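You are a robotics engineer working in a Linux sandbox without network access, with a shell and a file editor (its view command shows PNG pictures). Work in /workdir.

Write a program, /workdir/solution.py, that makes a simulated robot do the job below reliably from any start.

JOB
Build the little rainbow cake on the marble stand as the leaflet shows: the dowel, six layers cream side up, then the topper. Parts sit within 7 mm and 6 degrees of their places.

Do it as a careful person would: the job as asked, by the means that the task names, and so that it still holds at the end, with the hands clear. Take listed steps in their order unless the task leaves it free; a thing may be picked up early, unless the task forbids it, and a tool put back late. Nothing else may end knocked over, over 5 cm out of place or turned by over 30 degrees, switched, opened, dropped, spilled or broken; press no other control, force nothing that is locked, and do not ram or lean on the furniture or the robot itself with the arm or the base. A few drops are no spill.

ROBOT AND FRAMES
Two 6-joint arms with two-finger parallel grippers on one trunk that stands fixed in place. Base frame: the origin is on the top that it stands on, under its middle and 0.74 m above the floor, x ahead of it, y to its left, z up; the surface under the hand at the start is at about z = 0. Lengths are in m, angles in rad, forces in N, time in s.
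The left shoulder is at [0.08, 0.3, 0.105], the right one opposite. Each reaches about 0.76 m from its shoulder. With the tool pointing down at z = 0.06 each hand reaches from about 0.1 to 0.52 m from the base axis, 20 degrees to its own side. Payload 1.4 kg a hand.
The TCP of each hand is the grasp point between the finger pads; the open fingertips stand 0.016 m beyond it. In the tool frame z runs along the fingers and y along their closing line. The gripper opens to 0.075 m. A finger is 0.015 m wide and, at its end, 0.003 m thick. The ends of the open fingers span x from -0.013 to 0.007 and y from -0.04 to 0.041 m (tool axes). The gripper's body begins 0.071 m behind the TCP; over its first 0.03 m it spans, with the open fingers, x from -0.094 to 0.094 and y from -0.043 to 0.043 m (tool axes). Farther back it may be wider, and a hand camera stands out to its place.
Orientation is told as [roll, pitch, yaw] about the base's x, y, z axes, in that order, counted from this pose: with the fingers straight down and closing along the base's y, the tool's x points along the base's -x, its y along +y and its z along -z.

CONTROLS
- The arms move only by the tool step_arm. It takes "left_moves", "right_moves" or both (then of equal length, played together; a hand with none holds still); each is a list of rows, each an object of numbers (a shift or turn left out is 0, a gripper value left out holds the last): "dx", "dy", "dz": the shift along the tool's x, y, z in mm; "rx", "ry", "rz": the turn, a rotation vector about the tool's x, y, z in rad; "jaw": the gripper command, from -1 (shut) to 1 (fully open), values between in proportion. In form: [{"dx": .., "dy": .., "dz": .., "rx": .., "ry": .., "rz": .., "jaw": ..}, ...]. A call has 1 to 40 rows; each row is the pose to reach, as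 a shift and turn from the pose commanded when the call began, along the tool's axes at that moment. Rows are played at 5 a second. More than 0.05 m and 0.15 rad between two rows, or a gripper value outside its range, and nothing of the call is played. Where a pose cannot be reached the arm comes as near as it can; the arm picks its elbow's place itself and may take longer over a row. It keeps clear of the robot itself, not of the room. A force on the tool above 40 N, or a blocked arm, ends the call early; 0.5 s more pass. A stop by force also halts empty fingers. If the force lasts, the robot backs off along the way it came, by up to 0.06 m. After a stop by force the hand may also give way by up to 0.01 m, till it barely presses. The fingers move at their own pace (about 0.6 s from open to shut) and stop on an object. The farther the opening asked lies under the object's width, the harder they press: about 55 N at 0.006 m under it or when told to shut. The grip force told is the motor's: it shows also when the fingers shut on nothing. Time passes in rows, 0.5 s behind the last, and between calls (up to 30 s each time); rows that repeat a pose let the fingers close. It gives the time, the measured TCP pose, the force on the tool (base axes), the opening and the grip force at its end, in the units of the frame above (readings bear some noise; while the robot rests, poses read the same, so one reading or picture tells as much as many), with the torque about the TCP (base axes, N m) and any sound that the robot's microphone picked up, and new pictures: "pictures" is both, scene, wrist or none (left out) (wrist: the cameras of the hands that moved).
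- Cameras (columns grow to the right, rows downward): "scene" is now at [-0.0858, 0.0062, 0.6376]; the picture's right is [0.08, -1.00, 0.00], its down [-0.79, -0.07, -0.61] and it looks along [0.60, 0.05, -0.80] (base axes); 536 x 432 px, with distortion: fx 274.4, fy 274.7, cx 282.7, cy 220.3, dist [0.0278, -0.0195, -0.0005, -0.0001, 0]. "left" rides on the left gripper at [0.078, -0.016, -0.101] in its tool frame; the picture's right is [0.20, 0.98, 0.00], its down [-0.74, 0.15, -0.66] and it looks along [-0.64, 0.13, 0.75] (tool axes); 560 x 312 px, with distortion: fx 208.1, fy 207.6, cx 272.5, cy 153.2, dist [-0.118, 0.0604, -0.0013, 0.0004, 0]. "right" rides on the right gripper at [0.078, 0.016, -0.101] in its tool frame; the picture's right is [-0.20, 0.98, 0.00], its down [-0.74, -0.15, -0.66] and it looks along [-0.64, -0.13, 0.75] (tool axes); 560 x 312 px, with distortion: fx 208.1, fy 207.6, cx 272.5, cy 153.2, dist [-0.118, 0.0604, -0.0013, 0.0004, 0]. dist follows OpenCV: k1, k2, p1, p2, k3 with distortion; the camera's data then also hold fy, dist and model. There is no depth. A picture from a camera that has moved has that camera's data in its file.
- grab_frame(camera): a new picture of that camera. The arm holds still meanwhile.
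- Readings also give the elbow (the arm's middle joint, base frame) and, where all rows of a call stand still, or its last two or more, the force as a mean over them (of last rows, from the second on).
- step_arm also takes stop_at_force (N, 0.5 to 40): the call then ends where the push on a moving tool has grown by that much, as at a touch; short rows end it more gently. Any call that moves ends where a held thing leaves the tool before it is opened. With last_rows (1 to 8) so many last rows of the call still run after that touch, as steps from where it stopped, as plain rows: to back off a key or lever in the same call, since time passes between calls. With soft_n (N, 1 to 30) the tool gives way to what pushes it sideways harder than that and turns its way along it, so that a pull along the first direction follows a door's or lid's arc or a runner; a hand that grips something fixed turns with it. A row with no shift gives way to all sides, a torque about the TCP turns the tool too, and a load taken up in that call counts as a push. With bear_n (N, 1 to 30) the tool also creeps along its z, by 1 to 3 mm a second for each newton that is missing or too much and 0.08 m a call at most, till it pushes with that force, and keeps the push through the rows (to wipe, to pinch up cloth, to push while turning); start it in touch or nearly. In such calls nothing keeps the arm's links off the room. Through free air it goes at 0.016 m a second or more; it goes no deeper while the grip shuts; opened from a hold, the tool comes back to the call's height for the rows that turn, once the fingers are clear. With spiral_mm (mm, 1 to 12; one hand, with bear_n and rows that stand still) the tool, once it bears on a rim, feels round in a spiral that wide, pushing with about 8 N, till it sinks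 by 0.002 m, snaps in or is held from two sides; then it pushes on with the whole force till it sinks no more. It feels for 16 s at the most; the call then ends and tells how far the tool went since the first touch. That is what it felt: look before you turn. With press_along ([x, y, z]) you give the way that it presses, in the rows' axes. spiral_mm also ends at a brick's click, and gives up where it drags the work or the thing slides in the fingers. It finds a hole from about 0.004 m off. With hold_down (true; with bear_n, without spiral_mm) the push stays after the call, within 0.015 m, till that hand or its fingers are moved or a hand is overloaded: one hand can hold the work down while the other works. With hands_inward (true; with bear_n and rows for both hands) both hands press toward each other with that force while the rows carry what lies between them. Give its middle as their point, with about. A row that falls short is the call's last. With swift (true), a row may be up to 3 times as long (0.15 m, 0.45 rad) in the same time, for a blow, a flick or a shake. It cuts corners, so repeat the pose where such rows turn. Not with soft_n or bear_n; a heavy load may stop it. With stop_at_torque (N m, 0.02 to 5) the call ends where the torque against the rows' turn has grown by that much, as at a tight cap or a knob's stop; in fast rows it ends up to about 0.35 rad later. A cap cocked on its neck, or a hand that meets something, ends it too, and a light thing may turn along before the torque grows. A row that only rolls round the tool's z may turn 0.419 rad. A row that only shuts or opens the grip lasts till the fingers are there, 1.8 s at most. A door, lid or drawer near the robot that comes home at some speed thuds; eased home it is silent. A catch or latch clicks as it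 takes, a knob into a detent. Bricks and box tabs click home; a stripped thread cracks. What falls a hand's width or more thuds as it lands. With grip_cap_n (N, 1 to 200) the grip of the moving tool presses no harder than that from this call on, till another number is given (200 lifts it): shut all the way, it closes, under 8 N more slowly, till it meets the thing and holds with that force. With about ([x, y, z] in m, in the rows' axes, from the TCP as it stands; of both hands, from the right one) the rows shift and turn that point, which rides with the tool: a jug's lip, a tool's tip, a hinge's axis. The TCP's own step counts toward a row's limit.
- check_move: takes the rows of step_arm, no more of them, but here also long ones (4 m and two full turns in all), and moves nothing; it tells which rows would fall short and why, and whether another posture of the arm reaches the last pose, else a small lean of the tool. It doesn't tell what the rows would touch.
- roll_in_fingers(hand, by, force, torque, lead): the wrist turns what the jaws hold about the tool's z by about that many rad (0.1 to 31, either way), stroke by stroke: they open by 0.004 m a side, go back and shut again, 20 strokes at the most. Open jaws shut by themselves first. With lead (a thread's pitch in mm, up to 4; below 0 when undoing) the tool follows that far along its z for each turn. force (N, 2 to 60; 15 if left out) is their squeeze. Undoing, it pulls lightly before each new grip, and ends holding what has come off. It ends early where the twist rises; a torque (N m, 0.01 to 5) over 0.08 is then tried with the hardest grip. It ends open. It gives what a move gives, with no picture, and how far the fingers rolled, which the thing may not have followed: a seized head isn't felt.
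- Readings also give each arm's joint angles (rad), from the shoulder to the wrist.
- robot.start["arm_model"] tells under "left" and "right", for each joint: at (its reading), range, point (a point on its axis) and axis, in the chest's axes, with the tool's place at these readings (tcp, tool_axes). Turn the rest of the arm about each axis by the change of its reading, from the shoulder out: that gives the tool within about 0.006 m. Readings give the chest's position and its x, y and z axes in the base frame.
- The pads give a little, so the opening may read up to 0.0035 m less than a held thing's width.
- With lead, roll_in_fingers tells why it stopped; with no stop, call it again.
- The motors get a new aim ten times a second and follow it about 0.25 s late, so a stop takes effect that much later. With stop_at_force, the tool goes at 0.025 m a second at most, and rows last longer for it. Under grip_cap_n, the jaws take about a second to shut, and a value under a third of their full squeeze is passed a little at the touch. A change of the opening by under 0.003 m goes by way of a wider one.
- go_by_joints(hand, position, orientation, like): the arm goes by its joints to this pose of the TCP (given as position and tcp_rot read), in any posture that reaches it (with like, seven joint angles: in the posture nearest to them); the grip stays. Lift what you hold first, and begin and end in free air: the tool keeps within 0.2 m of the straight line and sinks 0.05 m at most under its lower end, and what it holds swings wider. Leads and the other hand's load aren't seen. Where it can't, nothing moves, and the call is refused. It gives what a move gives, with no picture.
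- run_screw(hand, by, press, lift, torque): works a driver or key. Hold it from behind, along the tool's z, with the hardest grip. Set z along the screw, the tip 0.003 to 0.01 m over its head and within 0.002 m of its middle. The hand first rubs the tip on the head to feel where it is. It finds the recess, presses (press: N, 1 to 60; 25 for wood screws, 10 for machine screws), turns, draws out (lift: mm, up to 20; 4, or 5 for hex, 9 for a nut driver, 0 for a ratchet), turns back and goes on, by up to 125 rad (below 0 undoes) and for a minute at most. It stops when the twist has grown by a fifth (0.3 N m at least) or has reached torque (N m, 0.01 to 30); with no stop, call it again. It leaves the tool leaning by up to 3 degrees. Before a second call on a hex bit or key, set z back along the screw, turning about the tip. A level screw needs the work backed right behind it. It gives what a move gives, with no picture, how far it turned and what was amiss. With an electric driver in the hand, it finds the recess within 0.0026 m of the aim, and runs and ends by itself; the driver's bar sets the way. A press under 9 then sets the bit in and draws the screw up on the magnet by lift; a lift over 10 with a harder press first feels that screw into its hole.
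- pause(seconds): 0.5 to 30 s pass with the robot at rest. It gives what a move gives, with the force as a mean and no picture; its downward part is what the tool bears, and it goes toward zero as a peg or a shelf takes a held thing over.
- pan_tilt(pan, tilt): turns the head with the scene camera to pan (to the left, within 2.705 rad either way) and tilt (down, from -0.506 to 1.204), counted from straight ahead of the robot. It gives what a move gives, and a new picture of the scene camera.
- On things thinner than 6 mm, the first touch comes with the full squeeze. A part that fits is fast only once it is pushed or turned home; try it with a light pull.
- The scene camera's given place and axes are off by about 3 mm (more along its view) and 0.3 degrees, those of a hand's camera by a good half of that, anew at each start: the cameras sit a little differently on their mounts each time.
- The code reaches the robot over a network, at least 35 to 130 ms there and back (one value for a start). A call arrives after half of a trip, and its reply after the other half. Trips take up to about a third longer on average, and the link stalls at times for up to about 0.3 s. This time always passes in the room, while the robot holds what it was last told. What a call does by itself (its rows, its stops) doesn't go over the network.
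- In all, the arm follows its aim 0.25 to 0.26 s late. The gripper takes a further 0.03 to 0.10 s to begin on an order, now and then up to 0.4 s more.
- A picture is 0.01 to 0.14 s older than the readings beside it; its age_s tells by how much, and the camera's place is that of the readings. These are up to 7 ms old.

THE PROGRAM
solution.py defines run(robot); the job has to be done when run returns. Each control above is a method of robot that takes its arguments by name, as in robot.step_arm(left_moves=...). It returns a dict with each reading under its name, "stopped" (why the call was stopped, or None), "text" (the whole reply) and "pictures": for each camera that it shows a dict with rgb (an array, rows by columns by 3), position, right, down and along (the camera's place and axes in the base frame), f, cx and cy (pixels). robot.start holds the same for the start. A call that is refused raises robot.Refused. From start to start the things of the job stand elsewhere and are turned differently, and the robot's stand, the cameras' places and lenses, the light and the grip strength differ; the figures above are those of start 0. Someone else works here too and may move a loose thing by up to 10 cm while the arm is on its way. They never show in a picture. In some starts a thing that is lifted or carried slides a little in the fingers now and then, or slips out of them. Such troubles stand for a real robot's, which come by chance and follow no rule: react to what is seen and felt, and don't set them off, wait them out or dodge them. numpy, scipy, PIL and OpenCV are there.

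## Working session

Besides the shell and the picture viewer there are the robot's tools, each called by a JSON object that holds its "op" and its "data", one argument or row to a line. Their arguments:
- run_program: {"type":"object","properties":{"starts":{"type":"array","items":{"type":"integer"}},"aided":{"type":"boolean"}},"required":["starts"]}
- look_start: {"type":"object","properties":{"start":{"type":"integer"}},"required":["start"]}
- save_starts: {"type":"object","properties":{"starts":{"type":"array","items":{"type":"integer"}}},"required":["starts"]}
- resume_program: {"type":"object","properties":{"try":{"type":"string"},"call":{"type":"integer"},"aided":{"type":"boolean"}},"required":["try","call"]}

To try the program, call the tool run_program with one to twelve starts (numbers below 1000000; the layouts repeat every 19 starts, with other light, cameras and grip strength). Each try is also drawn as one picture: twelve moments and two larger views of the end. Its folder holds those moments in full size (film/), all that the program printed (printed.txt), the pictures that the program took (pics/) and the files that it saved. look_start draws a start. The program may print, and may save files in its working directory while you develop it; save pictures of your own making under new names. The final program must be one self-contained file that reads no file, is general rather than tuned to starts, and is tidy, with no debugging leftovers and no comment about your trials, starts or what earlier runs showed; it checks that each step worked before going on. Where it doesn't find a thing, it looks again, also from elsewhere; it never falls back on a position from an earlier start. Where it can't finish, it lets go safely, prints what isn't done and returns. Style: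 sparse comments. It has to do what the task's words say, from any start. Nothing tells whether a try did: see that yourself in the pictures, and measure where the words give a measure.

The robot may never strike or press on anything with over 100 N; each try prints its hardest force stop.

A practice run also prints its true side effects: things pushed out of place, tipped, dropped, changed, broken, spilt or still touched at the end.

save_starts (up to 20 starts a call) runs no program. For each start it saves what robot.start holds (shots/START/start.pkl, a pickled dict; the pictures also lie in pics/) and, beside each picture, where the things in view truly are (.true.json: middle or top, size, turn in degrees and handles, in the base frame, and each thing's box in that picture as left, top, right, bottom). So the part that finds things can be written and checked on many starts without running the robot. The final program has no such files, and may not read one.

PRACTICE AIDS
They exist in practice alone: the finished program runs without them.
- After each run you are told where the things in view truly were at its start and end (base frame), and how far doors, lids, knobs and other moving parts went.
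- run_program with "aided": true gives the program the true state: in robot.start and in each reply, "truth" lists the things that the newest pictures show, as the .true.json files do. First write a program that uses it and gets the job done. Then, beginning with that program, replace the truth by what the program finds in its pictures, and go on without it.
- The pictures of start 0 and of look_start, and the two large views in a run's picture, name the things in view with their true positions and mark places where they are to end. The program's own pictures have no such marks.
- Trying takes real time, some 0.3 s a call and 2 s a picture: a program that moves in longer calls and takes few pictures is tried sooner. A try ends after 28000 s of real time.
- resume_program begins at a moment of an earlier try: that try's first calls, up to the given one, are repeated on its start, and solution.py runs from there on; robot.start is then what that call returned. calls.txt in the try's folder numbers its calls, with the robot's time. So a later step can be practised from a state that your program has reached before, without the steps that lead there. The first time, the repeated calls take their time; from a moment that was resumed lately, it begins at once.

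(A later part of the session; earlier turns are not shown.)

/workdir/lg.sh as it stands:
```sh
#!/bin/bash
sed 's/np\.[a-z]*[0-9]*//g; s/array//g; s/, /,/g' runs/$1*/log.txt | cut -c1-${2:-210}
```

{"op": "run_program", "data": {
  "starts": [19,24],
  "aided": true
}}

```text
start 19: the program ran to its end; ended at 124 s after 47 calls; force stops 0; side effects: none; picture: runs/019_start19/film.png
truly, at the start (base frame, m): marble cake stand middle [0.294, 0.041, 0.025], turned -100.0 degrees; cake dowel middle [0.446, -0.109, 0.074], turned -91.0 degrees; purple sponge layer middle [0.266, 0.219, 0.017], turned 156.0 degrees; blue sponge layer middle [0.135, -0.118, 0.008], turned -152.0 degrees; green sponge layer middle [0.439, 0.355, 0.017], turned 75.0 degrees; yellow sponge layer middle [0.304, -0.122, 0.016], turned -165.0 degrees; orange sponge layer middle [0.251, 0.313, 0.017], turned 102.0 degrees; red sponge layer middle [0.401, 0.182, 0.016], turned -159.0 degrees; rainbow topper middle [0.521, 0.034, 0.023], turned 151.0 degrees; pink sponge layer middle [0.344, -0.207, 0.016], turned -91.0 degrees; dowel rest middle [0.445, -0.139, 0.023], turned -91.0 degrees; brown sponge layer middle [0.249, -0.206, 0.016], turned -91.0 degrees; rainbow cake leaflet middle [0.616, 0.31, 0.133], turned -90.0 degrees; grey backdrop board middle [0.338, 0.063, 0.004], turned -91.0 degrees; tea towel middle [0.285, 0.547, 0.021], its own corners [[0.403, 0.566, 0.001], [0.276, 0.62, 0.001], [0.217, 0.479, 0.001], [0.244, 0.436, 0.001]], 22% lying open
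truly, at the end (base frame, m): marble cake stand middle [0.294, 0.041, 0.025], turned -100.0 degrees; cake dowel middle [0.353, -0.046, 0.013], turned -31.0 degrees; purple sponge layer middle [0.266, 0.219, 0.017], turned 156.0 degrees; blue sponge layer middle [0.135, -0.118, 0.008], turned -152.0 degrees; green sponge layer middle [0.439, 0.355, 0.017], turned 75.0 degrees; yellow sponge layer middle [0.378, -0.399, 0.008], turned 73.0 degrees; orange sponge layer middle [0.251, 0.313, 0.017], turned 102.0 degrees; red sponge layer middle [0.401, 0.182, 0.016], turned -159.0 degrees; rainbow topper middle [0.521, 0.034, 0.023], turned 151.0 degrees; tea towel middle [0.285, 0.547, 0.021], its own corners [[0.403, 0.566, 0.001], [0.276, 0.62, 0.001], [0.217, 0.479, 0.001], [0.244, 0.436, 0.0]], 22% lying open; brown sponge layer middle [0.249, -0.206, 0.016], turned -91.0 degrees; pink sponge layer middle [0.344, -0.207, 0.016], turned -91.0 degrees; rainbow cake leaflet middle [0.616, 0.31, 0.133], turned -90.0 degrees; dowel rest middle [0.445, -0.139, 0.023], turned -91.0 degrees; grey backdrop board middle [0.338, 0.063, 0.004], turned -91.0 degrees

start 24: the program ran to its end; ended at 150 s after 52 calls; force stops 0; side effects: none; picture: runs/019_start24/film.png
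truly, at the start (base frame, m): marble cake stand middle [0.325, -0.034, 0.025], turned -91.0 degrees; cake dowel middle [0.432, -0.206, 0.074], turned -91.0 degrees; purple sponge layer middle [0.246, 0.241, 0.017], turned 17.0 degrees; blue sponge layer middle [0.196, 0.047, 0.016], turned -120.0 degrees; green sponge layer middle [0.403, 0.212, 0.017], turned 90.0 degrees; yellow sponge layer middle [0.143, -0.087, 0.013], turned 159.0 degrees; orange sponge layer middle [0.475, -0.129, 0.016], turned -14.0 degrees; red sponge layer middle [0.337, 0.109, 0.017], turned 108.0 degrees; rainbow topper middle [0.44, -0.326, 0.039], turned -81.0 degrees; dowel rest middle [0.431, -0.236, 0.023], turned -91.0 degrees; pink sponge layer middle [0.33, -0.304, 0.016], turned -91.0 degrees; brown sponge layer middle [0.235, -0.302, 0.016], turned -91.0 degrees; tea towel middle [0.285, 0.447, 0.021], its own corners [[0.403, 0.466, 0.001], [0.276, 0.52, 0.001], [0.217, 0.379, 0.001], [0.245, 0.336, 0.0]], 22% lying open; rainbow cake leaflet middle [0.608, 0.162, 0.133], turned -91.0 degrees; grey backdrop board middle [0.325, -0.034, 0.004], turned -91.0 degrees
truly, at the end (base frame, m): marble cake stand middle [0.325, -0.034, 0.026], turned -91.0 degrees; cake dowel middle [0.297, -0.046, 0.047], turned 142.0 degrees; purple sponge layer middle [0.246, 0.241, 0.017], turned 17.0 degrees; blue sponge layer middle [0.196, 0.047, 0.017], turned -120.0 degrees; green sponge layer middle [0.403, 0.212, 0.017], turned 90.0 degrees; yellow sponge layer middle [0.239, -0.18, 0.037], turned 29.0 degrees; orange sponge layer middle [0.475, -0.129, 0.016], turned -14.0 degrees; red sponge layer middle [0.337, 0.109, 0.017], turned 108.0 degrees; rainbow topper middle [0.44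, -0.326, 0.039], turned -81.0 degrees; tea towel middle [0.284, 0.447, 0.021], its own corners [[0.403, 0.466, 0.001], [0.276, 0.52, 0.001], [0.217, 0.379, 0.001], [0.245, 0.336, 0.0]], 22% lying open; pink sponge layer middle [0.33, -0.304, 0.016], turned -91.0 degrees; brown sponge layer middle [0.235, -0.302, 0.016], turned -91.0 degrees; dowel rest middle [0.431, -0.237, 0.023], turned -91.0 degrees; grey backdrop board middle [0.325, -0.034, 0.005], turned -91.0 degrees; rainbow cake leaflet middle [0.608, 0.162, 0.133], turned -91.0 degrees
```

```bash
cd /workdir; for s in 19 24; do ./lg.sh 019_start$s 200 | grep -v "new place" | sed -n '/drop dowel/,$p' | cut -c1-190 | head -40; done
```

```text
[18 44s] drop dowel [330.0,-87.5,8.0] 0.010892326327288655
[21 50s] choose yellow right 5.37 lean -2.36 width 56.0 q [ 0.3308  0.0549  2.2661  0.6432  0.8009 -1.2924]
[23 57s] spot ([303.0,-120.0,9.4],[6.7,-21.5,999.7],(0.82)) was [299.4,-119.6,24.1] ('TRUE',[304,-122,16],0,-165.0)
[23 57s] choose yellow right 5.34 lean -2.57 width 56.0 q [ 0.4372  0.0379  2.2176  0.6572  1.0156 -1.1137]
[25 69s] at grasp [304.2,-120.4,25.4] [-6.5,30.2,-999.5] 0.0 off [-0.6,-1.7,0.5] lag [-2.4,2.8,-4.1,-3.5,-2.7,-0.2]
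[26 71s] opening 53.7
[27 73s] seat cost inf layover 5.53
[27 73s] lay down at [380.0,-400.0,16.0] [0.0,0.0,-1000.0]
[29 83s] lowered [2.0,0.3,1.0] beyond 5.0
[34 93s] {'name': 'cake dowel','centre': [0.353,-0.046,0.013],'size': [0.01,0.01,0.119],'yaw': -31.0,'tilt': 90,'foot_top_z': [0.006,0.02]}
[34 93s] viewpoint left 393 [-0.6,0.22,0.62,0.5,0.18] room 45.1 cos 0.1
[36 97s] viewpoint left 393 [0.6,0.19,0.62,-0.5,0.3] room 46.4 cos -0.27
[39 105s] viewpoint right 395 [0.6,0.19,0.62,0.5,0.3] room 42.1 cos 0.25
[41 111s] viewpoint right 395 [-0.8,0.19,0.62,-0.25,0.3] room 52.0 cos -0.09
[44 119s] {'name': 'yellow sponge layer','centre': [0.378,-0.399,0.008],'size': [0.056,0.056,0.016],'yaw': 73.0,'tilt': 0,'foot_top_z': [0.0,0.016]}
[44 119s] the other hand has nowhere to watch from
[44 119s] viewpoint right 392 [-0.8,0.19,0.62,0.0,0.3] room 41.0 cos 0.45
[47 124s] CHECKPOINT
[47 124s] real 488 cpu 30
[18 43s] drop dowel [322.5,-15.0,42.0] 0.042128177382224075
[21 49s] choose yellow right 4.17 lean -2.15 width 56.0 q [ 0.8097 -0.1895  2.4918  0.7857  0.8481 -1.6384]
[23 58s] spot ([139.8,-86.2,8.3],[-146.9,-13.6,989.1],(0.86)) was [141.6,-90.1,17.9] ('TRUE',[143,-87,13],10,159.0)
[23 58s] choose yellow right 4.91 lean -2.36 width 56.0 q [ 0.8879 -0.1319  2.3948  0.8949  0.9118 -1.7053]
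[25 75s] at grasp [138.6,-87.4,22.4] [143.8,14.2,-989.5] 0.0 off [-3.6,-0.1,1.7] lag [6.5,-8.4,0.4,0.6,-4.6,7.2]
[27 80s] at grasp [138.0,-86.9,22.5] [140.0,9.8,-990.1] 0.0 off [-2.4,1.1,1.2] lag [5.4,-6.7,0.1,0.6,-5.2,5.4]
[28 82s] opening 54.6
[29 84s] seat cost inf layover 3.95
[29 84s] lay down at [236.0,-173.1,35.8] [500.0,-866.0,0.0]
[31 93s] lowered [-2.0,-3.0,-0.7] beyond 5.0
[36 108s] {'name': 'cake dowel','centre': [0.297,-0.046,0.047],'size': [0.01,0.01,0.119],'yaw': 142.0,'tilt': 90,'foot_top_z': [0.041,0.054]}
[36 108s] viewpoint left 370 [-0.2,0.19,0.62,-0.25,0.3] room 48.3 cos 0.39
[38 112s] viewpoint left 370 [0.6,0.19,0.62,-0.5,0.3] room 48.8 cos -0.36
[41 119s] viewpoint right 416 [0.4,0.19,0.62,0.5,0.3] room 52.1 cos 0.34
[43 124s] viewpoint right 416 [-0.6,0.19,0.62,0.5,0.3] room 51.5 cos 0.22
[46 132s] {'name': 'yellow sponge layer','centre': [0.239,-0.18,0.037],'size': [0.056,0.056,0.016],'yaw': 29.0,'tilt': 90,'foot_top_z': [0.005,0.068]}
[46 132s] viewpoint left 347 [-0.2,0.19,0.62,-0.5,0.3] room 47.9 cos 0.16
[49 143s] viewpoint right 349 [0.8,0.19,0.62,-0.5,0.05] room 41.4 cos 0.18
[52 150s] CHECKPOINT
[52 150s] real 571 cpu 35
```

```bash
cd /workdir && wc -l src/*.py && cat build.sh && cat src/job.py
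```

```text
   284 src/arm.py
    80 src/cam.py
    31 src/exp_base.py
    37 src/exp_drop.py
   311 src/find.py
   404 src/job.py
   156 src/kin.py
   128 src/parts.py
   133 src/plan.py
    62 src/rec.py
   253 src/render.py
   111 src/room.py
    84 src/topper.py
  2074 total
#!/bin/bash
cd /workdir/src; cat kin.py cam.py render.py find.py $(ls topper.py 2>/dev/null) arm.py room.py parts.py plan.py job.py rec.py $@ > ../solution.py; cd ..; python3 -m py_compile solution.py


PARKED = (-0.45, 0.25, 0.19, 0.5, 0.0)
LOOKOUTS = [(0.1, 0.2, 0.16, 0.3, 0.9), (0.6, 0.2, 0.15, 0.22, -0.6), (0.75, 0.24, 0.17, 0.55, 0.1)]


def posture(arm, inward, reach, z, lean, twist):
    """Joint angles for a pose told from the arm's foot, the same for both arms but mirrored."""
    sense = -np.sign(arm.chain.foot[1])
    p = np.r_[arm.chain.foot[:2], z] + turn(UP, sense * inward)[:, 0] * reach
    return arm.solve(pose(tool_axes(sense * (inward + twist), lean), p), 0.01)


class Baker:
    def __init__(self, robot):
        self.rig = Rig(robot)
        self.arms, self.room = self.rig.arms, Room(self.rig)
        self.calibration = Calibration(self.arms)
        self.parts = [Dowel("dowel", 0), *(Layer(name, k) for k, name in enumerate(ORDER, 1)), Topper("topper", len(ORDER) + 1)]
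        self.placed = 0
        self.marks, self.mouths, self.practised = {}, {}, set()
        self.busy = self.hold = self.width = None

    def go(self, arm, goal, opening=None, insist=True):
        """Travel through free air; with insist, the other arm makes way if it has to."""
        if not reached(goal):
            raise Trouble("a pose is out of reach")
        if np.abs(goal - arm.aim).max() < 0.02 and abs((opening or arm.opening) - arm.opening) < 0.003:
            return
        other, widest = self.rig.other(arm), max(opening or 0, arm.opening)
        rows, lack = self.room.route(arm, arm.aim, goal, widest)
        if insist and (lack > 0.006 or apart(arm.body(goal, widest), other.body(other.q)) < 0.025):
            self.go(other, posture(other, *PARKED), insist=False)
            rows, lack = self.room.route(arm, arm.aim, goal, widest)
        if lack > 0:
            log('way', arm.side, len(rows), 'lack', mm(lack))
        if lack > 0.02:
            raise Trouble("there is no clear way")
        self.rig.move(arm, rows, goal, opening=opening)

    def park(self):
        for arm in sorted(self.arms, key=lambda arm: arm is self.busy):
            self.go(arm, posture(arm, *PARKED), insist=False)

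    def mouth(self):
        return self.calibration.x[self.marks["mouth"]].copy()

    def note_cake(self, stand):
        things, self.room.stand = self.room.things, stand
        things["stand"] = Cylinder(pose(p=stand * [1, 1, 0]), STAND_R, STAND_TOP)
        if self.placed:
            things["dowel"] = Cylinder(pose(p=stand), 0.009, POLE)
            crown = (self.placed == len(self.parts)) * (TOPPER_H - PIN_L - LAYER_H)
            things["cake"] = Cylinder(pose(p=stand), LAYER_R, (self.placed - 1) * LAYER_H + crown)

    def note_part(self, part, T):
        middle = apply(T, part.middle)
        R = swing(T[:3, 2], UP) @ T[:3, :3] if T[2, 2] > np.cos(part.plumb) else T[:3, :3]
        part.T = pose(R, middle - R @ part.middle)
        self.room.things[part.name] = part.solid()

    def note_layers(self, view, layers, gate):
        """Keep the loose layers as solids and as landmarks; one that lies farther off than gate has been moved."""
        sighted = []
        for name, found in layers.items():
            top, mark = apply(found.T, SPONGE_H * UP), self.marks.get(name)
            if name in ORDER[:max(self.placed - 1, 0)] or found.match < 0.85 and mark:
                continue
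            if mark is None or norm(top - self.calibration.x[mark]) > gate + 0.15 * norm(top - view.T[:3, 3]) ** 2:
                log('new place of', name, mm(found.p))
                level = 0.003 if -0.008 < self.room.off_board(top) < 0.04 or view.arm else 0.0007
                self.marks[name] = self.calibration.landmark(top, [0.006, 0.006, level])
                self.room.things[name] = Cylinder(found.T, LAYER_R, LAYER_H)
                if name in ORDER:
                    self.note_part(self.parts[1 + ORDER.index(name)], found.T)
            sighted.append((self.marks[name], top, True))
        if view.arm:
            self.calibration.add(view, sighted)

    def covered(self, view, skip=()):
        """Mask of the things that are known."""
        hulls = [solid.hull for name, solid in self.room.things.items() if name not in (*skip, "trunk")]
        mask = np.any([masked(view, hull) for hull in hulls if apply(inv(view.T), hull)[:, 2].min() > 0.02], 0)
        return ndimage.binary_dilation(mask | view.robot, iterations=2)

    def take_stock(self, view):
        """Enter the furniture, the stand and the layers that a picture of the scene camera shows."""
        room, board, leaflet = self.room, find_board(view), find_leaflet(view)
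        if board:
            room.board = Box(board.T, BOARD_HALF)
        if leaflet:
            slant = np.arctan(LEAFLET_SLOPE)
            room.things["leaflet"] = Box(pose(turn(LEFT, slant), leaflet_corners(leaflet[0]).mean(0)),
                                         [0.004, LEAFLET_W / 2, LEAFLET_H / 2 / np.cos(slant)])
            view.robot |= masked(view, leaflet_corners(leaflet[0], 0.02))
        stand = room.board and find_stand(view, room)
        log('stock', board and (mm(board.p), round(board.match, 2)), leaflet, stand and (mm(stand.p), round(stand.match, 2)))
        if stand and (room.stand is None or norm(stand.p - room.stand) > 0.015):
            self.note_cake(stand.p)
            self.marks["mouth"] = self.calibration.landmark(stand.p + (self.placed > 0) * POLE * UP, [0.007, 0.007, 0.0007])
            self.practised.clear()
        if room.board and room.stand is not None:
            self.note_layers(view, find_layers(view, room, ([0.01, 0.01, 0.0005], 0.2)), -0.06)
            cloth = find_cloth(view, self.covered(view, ["cloth"]))
            if cloth:
                room.things["cloth"] = cloth
            return True

    def search(self, part, view):
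        found = part.search(view, self.room, self.covered(view, [part.name, "stand", "rest"]))
        log('search', part.name, found and (mm(found.p), mm(found.axis)), truth(part))
        if found:
            self.note_part(part, found.T)
        return found

    def lookouts(self):
        """Pictures of the table from the head and then, once the arms are calibrated, from the hands."""
        self.park()
        for pan in (0.0, -0.5, 0.5):
            view = self.rig.overlook(pan)
            if self.take_stock(view):
                yield view
        if not self.room.board or self.room.stand is None:
            raise Trouble("the board with the stand is not to be seen")
        for arm, spec in itertools.product(self.arms, LOOKOUTS * bool(self.calibration.sightings)):
            self.go(arm, posture(arm, *spec), NARROW)
            yield self.rig.look(arm)

    def survey(self, *wanted):
        """Look from one place after another till the wanted parts are found."""
        for view in self.lookouts():
            wanted = [part for part in wanted if not self.search(part, view)]
            if not wanted:
                return True

    def calibrate(self):
        views = {arm: [] for arm in self.arms}
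        for spec in LOOKOUTS:
            paths = {arm: spaced(arm, [arm.aim, posture(arm, *spec)]) for arm in views}
            self.rig.play({arm: np.vstack([path, path[-1]]) for arm, path in paths.items()})
            for arm in views:
                views[arm].append(self.rig.look(arm))
        for arm in views:
            arm.find_mount(views[arm])
            for view in views[arm]:
                layers = find_layers(view, self.room)
                self.note_layers(view, {name: layers[name] for name in layers if name in self.marks}, 0.07)
        self.calibration.solve((200, 50, 20, 10, 5, 5))

    def inspect(self, arm, part):
        """Measure the part from close by."""
        view = self.rig.look(arm)
        layers = find_layers(view, self.room)
        found = layers.get(part.name) or part.spot(view, part.T)
        log('spot', found and (mm(found.p), mm(found.axis), round(found.match, 2)), 'was', mm(part.T[:3, 3]), truth(part))
        if not found:
            raise Trouble("it is not where it was")
        self.note_layers(view, layers, 0.016)
        self.calibration.solve()
        self.note_part(part, arm.tool() @ arm.mount @ inv(view.T) @ found.T)

    def pick(self, part, planner):
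        rig, arm = self.rig, None
        for _ in range(4):
            option = planner.choose(arm)
            if option.arm is None:
                raise Trouble("there is no way to grasp it")
            grasp, width = part.grasps[option.index], part.widths[option.index]
            hover = part.backed(part.T @ grasp)
            log('choose', part.name, option.arm.side, round(option.cost, 2), 'lean', round(part.lean[option.index], 2), 'width', mm(width), 'q', option.arm.solve(part.T @ grasp))
            if option.arm is arm and norm((hover - arm.tool())[:3, 3]) < 0.03 and np.abs(hover - arm.tool()).max() < 0.3:
                break
            arm, other = option.arm, rig.other(option.arm)
            if apart(other.body(other.q), arm.body(planner.stations(arm, part.T @ grasp), WIDE)) < 0.05:
                self.go(other, posture(other, *PARKED), insist=False)
            self.busy = arm
            self.go(arm, arm.solve(hover, 0.04), gape(width))
            self.inspect(arm, part)
        else:
            raise Trouble("it does not stay in one place")
        if abs(arm.opening - gape(width)) > 0.004:
            rig.grip(arm, gape(width))
        rows = line(arm, arm.tool(), part.backed(part.T @ grasp, 0.7))
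        for _ in range(3):
            rig.settle(arm, shaken(np.vstack([rows, line(arm, arm.tool(rows[-1]), part.T @ grasp)])))
            view = rig.look(arm)
            found = part.spot(view, part.T) if part.number == 0 else part.track(view, part.T, 0.008)
            if not found:
                raise Trouble("it is not between the fingers")
            part.T = shifted(part.T, apply(found.T, part.middle) - apply(part.T, part.middle))
            off, rows = (inv(arm.tool()) @ part.T @ grasp)[:3, 3], [arm.q]
            log('at grasp', mm(found.p), mm(found.axis), round(found.match, 2), 'off', mm(off), 'lag', mm(arm.aim - arm.q))
            if np.all(np.abs(off) < [0.003, 0.004, 0.0033]):
                break
        hold = shifted(inv(arm.tool()) @ part.T, -off[1] * LEFT)
        rig.grip(arm, 0)
        log('opening', mm(arm.opening))
        if abs(arm.opening + 0.0013 - width) > 0.002 + 0.07 * width:
            raise Trouble("the fingers missed it")
        self.width = arm.opening
        self.note_hold(part, hold)
        self.room.things.pop(part.name, None)
        self.marks.pop(part.name, None)
        rig.glide(arm, shifted(arm.tool(), part.lift * UP), 0.006)

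    def note_hold(self, part, hold):
        self.hold = hold
        self.busy.load = np.zeros((0, 3)) if hold is None else apply(hold, part.shape.hull)

    def lower(self, goal, most):
        """Slide down to the goal, and on by at most that much till the part bears; returns how far it stays above."""
        arm = self.busy
        for beyond in np.minimum(np.arange(0.005, most + 0.006, 0.007), most):
            rows = line(arm, arm.tool(), shifted(goal, -beyond * UP), 0.005)
            self.rig.move(arm, shaken(np.vstack([rows, [rows[-1]] * 4])))
            above = (arm.tool() - goal)[2, 3]
            log('lowered', mm((arm.tool() - goal)[:3, 3]), 'beyond', mm(beyond))
            if above + beyond > 0.0025:
                break
        return above

    def release(self, part):
        arm = self.busy
        T = arm.tool()
        self.rig.grip(arm, gape(self.width))
        self.note_hold(part, None)
        self.rig.glide(arm, part.backed(T), 0.01)

    def lay_down(self, part, T):
        arm = self.busy
        log('lay down at', mm(T[:3, 3]), mm(T[:3, 2]))
        self.go(arm, arm.solve(shifted(T @ inv(self.hold), part.lift * UP), 0.04))
        self.lower(T @ inv(self.hold), 0.012)
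        T = arm.tool() @ self.hold
        self.release(part)
        self.note_part(part, T)

    def sight(self, part, reach):
        """Where both hands' cameras show the held part and the mouth of its place, in the holding arm's frame."""
        arm, seen, mouths, views = self.busy, [], [], []
        T = arm.tool() @ self.hold
        for a in (arm, self.rig.other(arm)):
            view = self.rig.look(a)
            found = part.track(view, shifted(T, self.mouths[a] - self.mouths[arm]), 0.014 if a is arm else reach + 0.004)
            if not found:
                raise Trouble(f"the {a.side} hand does not see it in the fingers")
            T, hull = found.T, apply(found.T, part.shape.hull)
            mouth = find_mouth(view, part.number, self.mouths[a], reach, ndimage.binary_dilation(masked(view, hull), iterations=3))
            if not mouth:
                raise Trouble(f"the {a.side} hand does not see its place")
            self.mouths[a] = mouth.p
            log('  ', a.side, 'held', mm(found.p), mm(found.axis), round(found.match, 2), 'mouth', mm(mouth.p), mm(mouth.axis), round(mouth.match, 2))
            seen.append(found), mouths.append(mouth), views.append(view)
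        if part.number == 0 and seen[1].p[2] - mouths[1].p[2] > 0.018:
            seen[1] = Fit(slide_to_end(views[1], seen[1].T))
        rays, to = ([found.p - view.T[:3, 3] for found, view in zip(fits, views)] for fits in (mouths, seen))
        sides = np.vstack([across(np.array(rays)), np.cross(across(rays[1]), unit(rays[1]))])
        offset = np.linalg.solve(sides, (sides * [*to, to[1]]).sum(1))
        axis, before = unit(np.cross(*np.cross([found.axis for found in seen], rays))), (arm.tool() @ self.hold)[:3, 2]
        change = axis * np.sign(axis[2]) - before
        axis = before + change * max(0.5, 1 - 0.02 / norm(change))
        rise = np.cross(sides[0], unit(rays[0]))
        slid = rise @ (to[0] - offset)
        log('   resid', mm(slid))
        if abs(slid) > 0.015:
            raise Trouble("the hands' cameras disagree on where it is")
        now = pose(swing(seen[0].axis, axis) @ seen[0].T[:3, :3], seen[0].p - slid / rise[2] * UP)
        self.note_hold(part, inv(arm.tool()) @ now)
        self.mouths[arm], self.views = now[:3, 3] - offset, views
        return now, self.mouths[arm]

    def in_line(self, part):
        """Whether both hands' cameras show the held part upright and in line with its place."""
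        T = self.busy.tool() @ self.hold
        for arm in self.arms:
            view = self.rig.look(arm)
            found = part.track(view, shifted(T, self.mouths[arm] - self.mouths[self.busy]), 0.01)
            side = across(self.mouths[arm] - view.T[:3, 3])
            log('   in line', arm.side, found and (mm((found.p - self.mouths[arm]) @ side), mm(found.axis @ side), mm(found.p - self.mouths[arm])[2], round(found.match, 2)))
            if not found or abs((found.p - self.mouths[arm]) @ side) > 0.004 or abs(found.axis @ side) > 0.2:
                return False
        return True

    def engage(self, part):
        """Line the part up over the mouth and sink it a little way in, by the shoulder alone so that it keeps its line."""
        rig, arm = self.rig, self.busy
        for attempt in range(9):
            now, mouth = self.sight(part, 0.01 if attempt else 0.03)
            offset, upright = now[:3, 3] - mouth, swing(now[:3, 2], UP) @ now[:3, :3]
            _, joints, axes = arm.chain.frames(arm.q)
            sink = np.cross(axes[1], now[:3, 3] - joints[1])
            miss = offset - sink * offset[2] / sink[2]
            log('offset', mm(offset), 'miss', mm(miss[:2]), 'axis', mm(now[:2, 2]), 'mouth', mm(mouth), truth(part), truth(self.parts[0]) if part.number else '')
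            if norm(miss) < 0.0012 + 0.0001 * attempt and offset[2] < NEAR + 0.009 and norm(now[:2, 2]) < 0.05 + 0.005 * attempt:
                before, q = arm.tool(), arm.aim.copy()
                q[1] = arm.q[1] + STICTION[1] + (offset[2] + 0.01) / -sink[2]
                rig.move(arm, np.linspace(arm.aim, q, 9)[1:], q)
                depth = mouth[2] - (arm.tool() @ self.hold)[2, 3]
                log('sunk to', mm(depth), 'lag', mm(arm.aim - arm.q))
                if depth > 0.0055 and self.in_line(part):
                    return pose(upright, mouth)
                rig.move(arm, np.linspace(arm.aim, arm.solve(shifted(before, 0.008 * UP), 0), 4)[1:])
            goal = pose(upright, mouth + sink * NEAR / sink[2]) @ inv(self.hold)
            rig.settle(arm, shaken(line(arm, arm.tool(), goal)))
        raise Trouble("it will not go in")

    def place(self, part, planner):
        rig, arm, watcher = self.rig, self.busy, self.rig.other(self.busy)
        grasps, widths = inv(self.hold)[None], np.array([self.width])
        direct = planner.seat(arm, grasps, widths)
        layover = planner.layover(arm, grasps, widths, np.zeros(1)) if direct.cost > EASY else Option()
        log('seat cost', round(direct.cost, 2), 'layover', round(layover.cost, 2))
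        if layover < direct:
            return self.lay_down(part, layover.T)
        if np.isinf(direct.cost):
            raise Trouble("its place is out of reach")
        seat = direct.T
        down, over = part.reach_down(grasps[0]), shifted(seat, HOVER * UP)
        tools = shifted(seat, along(UP, [HOVER, -down / 2, -down]))
        busy = arm.body(arm.solve(np.vstack([tools, part.backed(tools[1:])]), -1), gape(self.width))
        viewpoint = self.room.viewpoint(watcher, planner.mouth, part.watched, busy, planner.mouth - (seat @ arm.mount)[:3, 3], part.slope)
        self.go(watcher, viewpoint, NARROW)
        self.go(arm, arm.solve(over, 0.04))
        self.go(watcher, viewpoint, NARROW, insist=False)
        self.mouths = {a: planner.mouth for a in self.arms}
        if (arm, type(part)) in self.practised:
            rig.settle(arm, shaken(line(arm, arm.tool(), shifted(seat, (NEAR + 0.004) * UP))))
        T = self.engage(part)
        for view in self.views:
            self.calibration.add(view, [(self.marks["mouth"], self.mouths[view.arm], view.arm is arm)])
        down = part.reach_down(inv(self.hold))
        above = self.lower(shifted(T, -down * UP) @ inv(self.hold), 0.012 * (down >= part.depth))
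        if down - above < min(0.014, part.depth - 0.005):
            raise Trouble("it does not slide home")
        self.release(part)
        if not self.confirm(part):
            raise Trouble("it does not sit in its place")
        self.practised.add((arm, type(part)))
        return True

    def confirm(self, part):
        for arm in (self.rig.other(self.busy), self.busy):
            view = self.rig.look(arm)
            miss = part.seat_miss(view, self.mouths[arm])
            log('confirm', arm.side, miss is not None and mm(miss), truth(part))
            if miss is not None and norm(np.cross(miss, unit(self.mouths[arm] - view.T[:3, 3]))) < 0.007:
                return True

    def recover(self, part):
        """Get clear after a failed step and look round; tells whether the part is in its place after all."""
        arm = self.busy
        if self.hold is not None and arm.opening < 0.5 * self.width:
            self.note_hold(part, None)
        if self.hold is not None:
            T = arm.tool() @ self.hold
            floor = self.mouth()[2] if self.mouths else BOARD + 0.03
            if T[2, 3] < floor + 0.02:
                self.rig.glide(arm, shifted(arm.tool(), (floor + 0.03 - T[2, 3]) * UP))
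        elif arm and self.room.distance(apply(arm.tool(), 0.01 * UP)) < 0.02:
            self.width = max(arm.opening, 0.01)
            self.release(part)
        if self.hold is None and self.mouths and self.confirm(part):
            return True
        self.mouths = {}
        if not self.survey(*[part] * (self.hold is None)):
            raise Trouble("it is nowhere to be seen")

    def add(self, part):
        failed = part.T is None
        for _ in range(8):
            try:
                if failed and self.recover(part):
                    return True
                failed, planner = False, Planner(self.room, part, self.mouth())
                if self.hold is None:
                    self.pick(part, planner)
                if self.place(part, planner):
                    return True
            except Trouble as trouble:
                failed = True
                print(f"{part.name}: {trouble}")
                log('TROUBLE', part.name, trouble)
                trouble_hook(self)

    def build(self):
        if self.room.stand is None:
            for arm in self.arms:
                self.rig.anchor(arm, posture(arm, *PARKED))
            self.survey(self.parts[0], self.parts[-1])
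            self.calibrate()
        for part in self.parts[self.placed:]:
            if not self.add(part):
                break
            self.placed, self.mouths = self.placed + 1, {}
            self.calibration.solve()
            if part.number == 0:
                self.marks["mouth"] = self.calibration.landmark(self.mouth() + POLE * UP, [0.003, 0.003, 0.001])
            self.note_cake(self.mouth() - POLE * UP)
            checkpoint(self)
        self.park()


def run(robot):
    Baker(robot).build()
```

```bash
cd /workdir && cat src/parts.py src/plan.py
```

```text
HEADINGS, LEANS = circle(24), np.radians(np.arange(-177, 180, 6))
FALLEN = np.vstack([tipped(0, [0, np.pi], 0), tipped(*grid(circle(12), np.radians([35, 90, 145]), [0]))])


def grasp_poses(heading, lean, level, pad):
    R = tool_axes(heading, lean)
    return pose(R, along(UP, level) - times(R, along(UP, pad)))


class Part:
    """A part of the cake. Its origin is the end that goes first onto or into its place, and its z points up there.

    depth is how far it slides from the mouth of its place to its seat. grasps are tool poses in its own frame.
    """
    lift, back_off, plumb, slope, facing = 0.03, 0.055, 0.08, 0.36, 0.0

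    def __init__(self, name, number):
        self.name, self.number, self.T = name, number, None

    def solid(self):
        return Cylinder(self.T, self.radius, self.height)

    def backed(self, tools, share=1.0):
        return tools @ pose(p=-share * self.back_off * UP)

    def reach_down(self, grasps):
        """How much of the depth the hand can follow."""
        return np.full(grasps.shape[:-2], self.depth)

    def seat_miss(self, view, mouth):
        """How far from its seat the picture shows the part; None if it isn't there."""
        top = mouth + (self.number == 0) * POLE * UP
        found = find_mouth(view, self.number + 1, top, 0.012)
        return found and found.p - top


class Layer(Part):
    shape, radius, height, middle = LAYER, LAYER_R, LAYER_H, LAYER_H / 2 * UP
    resting = np.vstack([tipped(0, np.pi / 2, circle(12)), FALLEN[:2]])
    heading, lean = grid(HEADINGS, LEANS)
    level = 0.0075 + 0.0035 * np.sign(np.cos(lean))
    grasps = grasp_poses(heading, lean, level, 0.0097)
    widths, costs = np.full(len(lean), 2 * LAYER_R), 3 * np.minimum((lean - 0.66) ** 2, 1)

    def __init__(self, name, number):
        super().__init__(name, number)
        self.depth = POLE - (number - 1) * LAYER_H
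        self.watched = np.vstack([ring(LAYER_R, 0.045, 6), ring(LAYER_R, -self.depth - 0.005, 6)])

    def reach_down(self, grasps):
        rise = np.maximum(-grasps[..., 2, 2], 0.1)
        return np.minimum(self.depth, (inv(grasps)[..., 2, 3] - PALM - 0.006) / rise)

    def search(self, view, room, hidden):
        plan = Plan(view, BOARD + LAYER_H, hidden)
        spots = plan.peaks(blur(sponge_hues(self.name)(plan.rgb)[1] * plan.seen, 6), 0.08)
        found = find_layers(view, room).get(self.name) or best_of(self.spot(view, pose(p=p - self.middle)) for p, _ in spots[:3])
        return found and room.rested(view, LAYER, found)

    def spot(self, view, T):
        turns = np.vstack([FALLEN, [T[:3, :3]]])
        guesses = guess_poses(view, LAYER, sponge_hues(self.name), apply(T, self.middle), turns, 0.03, False)
        log('   guesses', [(round(g.match), mm(g.axis)) for g in guesses[:3]])
        return best_of([fit_layer(view, guess.T, (0.01, 0.1)) for guess in guesses[:3] if guess.match > 90], 0.7)

    def track(self, view, T, reach):
        return track_layer(view, self.name, T, reach, (0.004, 0.1), 0.45)


class Dowel(Part):
    shape, radius, height, middle = DOWEL, 0.009, DOWEL_L, DOWEL_L / 2 * UP
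    resting = tipped(0, np.pi / 2, circle(12))
    lift, back_off, depth = 0.045, 0.065, SOCKET
    watched = np.vstack([ring(0.025, 0, 6), 0.075 * UP])
    # The fingertips reach past its axis by bite; only the lesser one is to be had while it lies.
    heading, lean, level, bite = grid(HEADINGS, LEANS[np.abs(np.sin(LEANS)) > 0.3], (0.055, 0.07, 0.095), (0.004, 0.01))
    grasps = grasp_poses(heading, lean, level, TIP_PAD[2] - (bite - TIP_PAD[0] * np.abs(np.cos(lean))) / np.abs(np.sin(lean)))
    widths = np.full(len(lean), 2 * DOWEL_R)
    costs = 2 * np.minimum((lean - 0.62) ** 2, 1) + 30 * np.abs(level - 0.07) + (bite < DOWEL_R)

    def search(self, view, room, hidden):
        hole = find_dowel(view)
        if hole:
            room.things["rest"] = Box(find_rest(view, hole[0]), REST_HALF)
            return Fit(pose(p=np.r_[hole[0][:2], REST_DOWEL_TOP - DOWEL_L]))

    def spot(self, view, T):
        found = trace_dowel(view, T, REST_TOP - T[2, 3], 0.025, 0.06)
        return Fit(slide_to_foot(view, found.T, REST_TOP), found.match) if found.match > 0.4 else None

    def track(self, view, T, reach):
        return trace_dowel(view, T, 0, reach, 0.15)


class Topper(Part):
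    shape, radius, height, middle = TOPPER, CLOUD_R, TOPPER_H, 0.03 * UP
    resting = np.vstack([tipped(0, *grid([ON_PIN, ON_PIN + 0.28], circle(12))), tipped(0, ON_ARCH, [np.pi / 2, -np.pi / 2])])
    back_off, depth, plumb, slope, facing = 0.072, PIN_L, 0.2, 0.3, 0.6
    watched = np.vstack([ring(LAYER_R, -LAYER_H, 6), ring(CLOUD_R, 0.075, 6)])
    heading, lean, level, widths = np.hstack([grid([0, np.pi], LEANS[(LEANS > -0.8) & (LEANS < 1.6)], [0.055], [ARCH_T]),
                                              grid(HEADINGS, LEANS, [0.0275], [2 * CLOUD_R])])
    grasps = grasp_poses(heading, lean, level, 0.008)
    costs = np.minimum((lean - 0.62) ** 2, 1) + (widths > ARCH_T) * 0.3

    def reach_down(self, grasps):
        tips = apply(grasps, np.array([TIP_BACK, TIP_PAD, (-0.015, 0, 0.004)]))
        return np.minimum(self.depth, tips[..., 2].min(-1))

    def search(self, view, room, hidden):
        return find_topper(view, room, hidden)

    def spot(self, view, T):
        guesses = guess_topper(view, apply(T, TOPPER.middle), 0.03, False, np.vstack([RESTING, [T[:3, :3]]]))
        log('   guesses', [(round(g.match), mm(g.axis)) for g in guesses[:3]])
        return best_of([fit(view, TOPPER, guess.T, (2, 1), (0.01, 0.1)) for guess in guesses[:3] if guess.match > 90], 0.5)

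    def track(self, view, T, reach):
        return track_topper(view, T, reach)

    def seat_miss(self, view, mouth):
        seat = mouth - PIN_L * UP
        guess = guess_topper(view, seat + TOPPER.middle, 0.012, False, turn(UP, circle(12, np.pi)))[0]
        found = fit(view, TOPPER, guess.T, (1,), (0.005, 0.05))
        log('   topper', round(guess.match), round(found.match, 2), mm(found.axis))
        if guess.match > 90 and abs(found.axis @ across(seat - view.T[:3, 3])) < 0.12:
            return apply(found.T, self.middle) - seat - self.middle


HOVER, NEAR = 0.038, 0.009
EASY, HARD, HOPELESS, REGRASP = 3.5, 8.0, 50.0, 2.0
ASIDE = np.linspace(-2.4, 2.4, 25)[:, None]
HAND_CORNERS = np.vstack([grid([0.097], (-0.03, 0.03), (-0.09, -0.125)).T, grid((-0.094, 0.007), (-0.045, 0.045), [-0.07]).T])
# The room that each point of the hand and the links needs at a grasp: none at the fingertips.
MARGINS = np.r_[np.clip(0.2 * (norm(HAND - 0.016 * UP) - 0.008), 0, 0.012), np.full(60, 0.012)]


def gape(width):
    return np.minimum(width + 0.028, WIDE)


class Option:
    def __init__(self, cost=np.inf, arm=None, index=None, T=None):
        self.cost, self.arm, self.index, self.T = cost, arm, index, T

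    def __lt__(self, other):
        return self.cost < other.cost


class Planner:
    """Chooses grasps and poses for one part by how strained and how cramped they are."""

    def __init__(self, room, part, mouth):
        self.room, self.part, self.mouth = room, part, mouth
        _, some, family = np.unique(np.c_[part.lean, part.level, part.costs], True, True, axis=0)
        self.onward = {}
        for arm in room.rig.arms:
            costs = self.seat_costs(arm, part.grasps[some], part.widths[some])[:, family.ravel()]
            self.onward[arm] = part.costs + (costs + part.facing * np.cos(self.yaws(arm, part.grasps)) ** 2).min(0)

    def clear_costs(self, arm, q, widths, skip=()):
        """q holds some stations for each grasp."""
        body = arm.body(q, gape(widths))[..., :len(MARGINS), :]
        room = (self.room.distance(body, (self.part.name, *skip)) - MARGINS).min((0, -1))
        fits = (room > 0) & (self.room.height(body) > MARGINS).all((0, -1))
        return np.where(fits, (np.maximum(0.014 - room, 0) / 0.007) ** 2, np.inf)

    def yaws(self, arm, grasps):
        return arm.chain.bearing(self.mouth) + ASIDE - angle_about(UP, LEFT, grasps[:, :3, 1])

    def seat_costs(self, arm, grasps, widths):
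        tools, down = pose(turn(UP, self.yaws(arm, grasps)), self.mouth) @ grasps, self.part.reach_down(grasps)
        seated = shifted(tools, along(-UP, down))
        q = arm.solve(np.array([shifted(tools, HOVER * UP), seated, self.part.backed(seated)]))
        costs = arm.strain(q).max(0) + 0.6 * ASIDE ** 2 + (self.part.depth - down) / 0.015
        i = np.nonzero(np.isfinite(costs))
        costs[i] += 0.2 * self.clear_costs(arm, q[:, i[0], i[1]], widths[i[1]], ("dowel", "cake"))
        return costs

    def seat(self, arm, grasps, widths):
        """The best tool pose for one grasp with the part at the mouth of its place."""
        yaws = self.yaws(arm, grasps)
        costs = self.seat_costs(arm, grasps, widths) + self.part.facing * np.cos(yaws) ** 2
        return Option(costs.min(), arm, 0, pose(turn(UP, yaws.flat[costs.argmin()]), self.mouth) @ grasps[0])

    def stations(self, arm, tools):
        return arm.solve(np.array([tools, self.part.backed(tools, 0.4), self.part.backed(tools), shifted(tools, self.part.lift * UP)]))

    def reach_costs(self, arm, tools):
        costs = np.full(tools.shape[:-2], np.inf)
        i = apply(tools, HAND_CORNERS)[..., 2].min(-1) > 0.012
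        i[i] = arm.leeway(arm.chain.ik(tools[i])).min(-1) > -0.05
        costs[i] = arm.strain(self.stations(arm, tools[i])).max(0)
        return costs

    def best_grasp(self, arm, T, grasps, widths, further):
        best, tools = Option(), T @ grasps
        costs, some = further.copy(), np.isfinite(further)
        costs[some] += self.reach_costs(arm, tools[some])
        for i in np.array_split(np.argsort(costs), 1 + len(costs) // 50):
            i = i[costs[i] < best.cost]
            if len(i):
                total = costs[i] + self.clear_costs(arm, self.stations(arm, tools[i]), widths[i])
                best = min(best, Option(total.min(), arm, i[total.argmin()], T))
        return best

    def free_places(self, arm):
        places = grid(np.arange(0.14, 0.5, 0.02), np.arange(-0.42, 0.43, 0.02), [BOARD]).T
        edge = self.room.off_board(places)
        places[edge > 0, 2] = 0
        room = np.minimum(self.room.distance(places + 0.01 * UP, [self.part.name]), 1.6 * np.abs(edge))
        reach = norm((places - arm.chain.foot)[:, :2])
        return places[[np.argmax(np.minimum(room, 0.11) - 0.5 * np.abs(reach - wanted)) for wanted in (0.22, 0.33)]]

    def layover(self, arm, grasps, widths, so_far, twice=True):
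        """The best of these grasps for laying the part down so that it can be taken up in a better one, and that pose."""
        part = self.part
        turns = (turn(UP, circle(12))[:, None] @ part.resting).reshape(-1, 3, 3)
        origins = -np.c_[times(turns, part.middle)[:, :2], (part.shape.hull @ turns[:, 2].T).min(0)]
        poses = pose(turns, self.free_places(arm)[:, None] + origins).reshape(-1, 4, 4)
        bounds = (so_far + self.reach_costs(arm, poses[:, None] @ grasps)).min(1)
        useful, i = np.flatnonzero(self.onward[arm] < EASY)[::2], np.isfinite(bounds)
        again = self.onward[arm][useful] + self.reach_costs(arm, poses[i, None] @ part.grasps[useful])
        bounds[i] += again.min(1, initial=EASY)
        best = Option()
        for further in range(1 + twice):
            for k in np.argsort(bounds)[:12] if best.cost > HARD else ():
                if REGRASP + bounds[k] < best.cost:
                    option = self.best_grasp(arm, poses[k], grasps, widths, so_far + REGRASP)
                    if option < best:
                        option.cost += min(self.best_way(poses[k], further).cost, HOPELESS)
                    best = min(best, option)
        return best

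    def best_way(self, T, layovers, bias=lambda arm: 0):
        part, tools = self.part, T @ self.part.grasps
        best = min(self.best_grasp(arm, T, part.grasps, part.widths, onward + bias(arm)) for arm, onward in self.onward.items())
        for arm in self.onward if layovers and best.cost > EASY else ():
            costs = self.reach_costs(arm, tools) + bias(arm)
            i = np.flatnonzero(costs + REGRASP < best.cost)
            costs = costs[i] + self.clear_costs(arm, self.stations(arm, tools[i]), part.widths[i])
            i, costs = i[costs + REGRASP < best.cost], costs[costs + REGRASP < best.cost]
            if len(i):
                some = slice(None, None, 1 + len(i) // 120)
                option = self.layover(arm, part.grasps[i[some]], part.widths[i[some]], costs[some], layovers > 1)
                if option < best:
                    best = Option(option.cost, arm, i[some][option.index], option.T)
        return best

    def choose(self, present=None):
        """The arm and the grasp to take the part with; an arm that is present would rather not turn its hand."""
        part = self.part
        T = shifted(part.T, max(-self.room.height(apply(part.T, part.shape.hull)).min(), 0) * UP)

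        def bias(arm):
            turned = 3 - np.einsum("nij,ij->n", (T @ part.grasps)[:, :3, :3], arm.tool()[:3, :3])
            crossing = max(-np.sign(arm.chain.foot[1]) * T[1, 3], 0)
            return 4 * crossing - (arm is present) * 0.7 * (turned < 0.06)

        return self.best_way(T, 2, bias)
```

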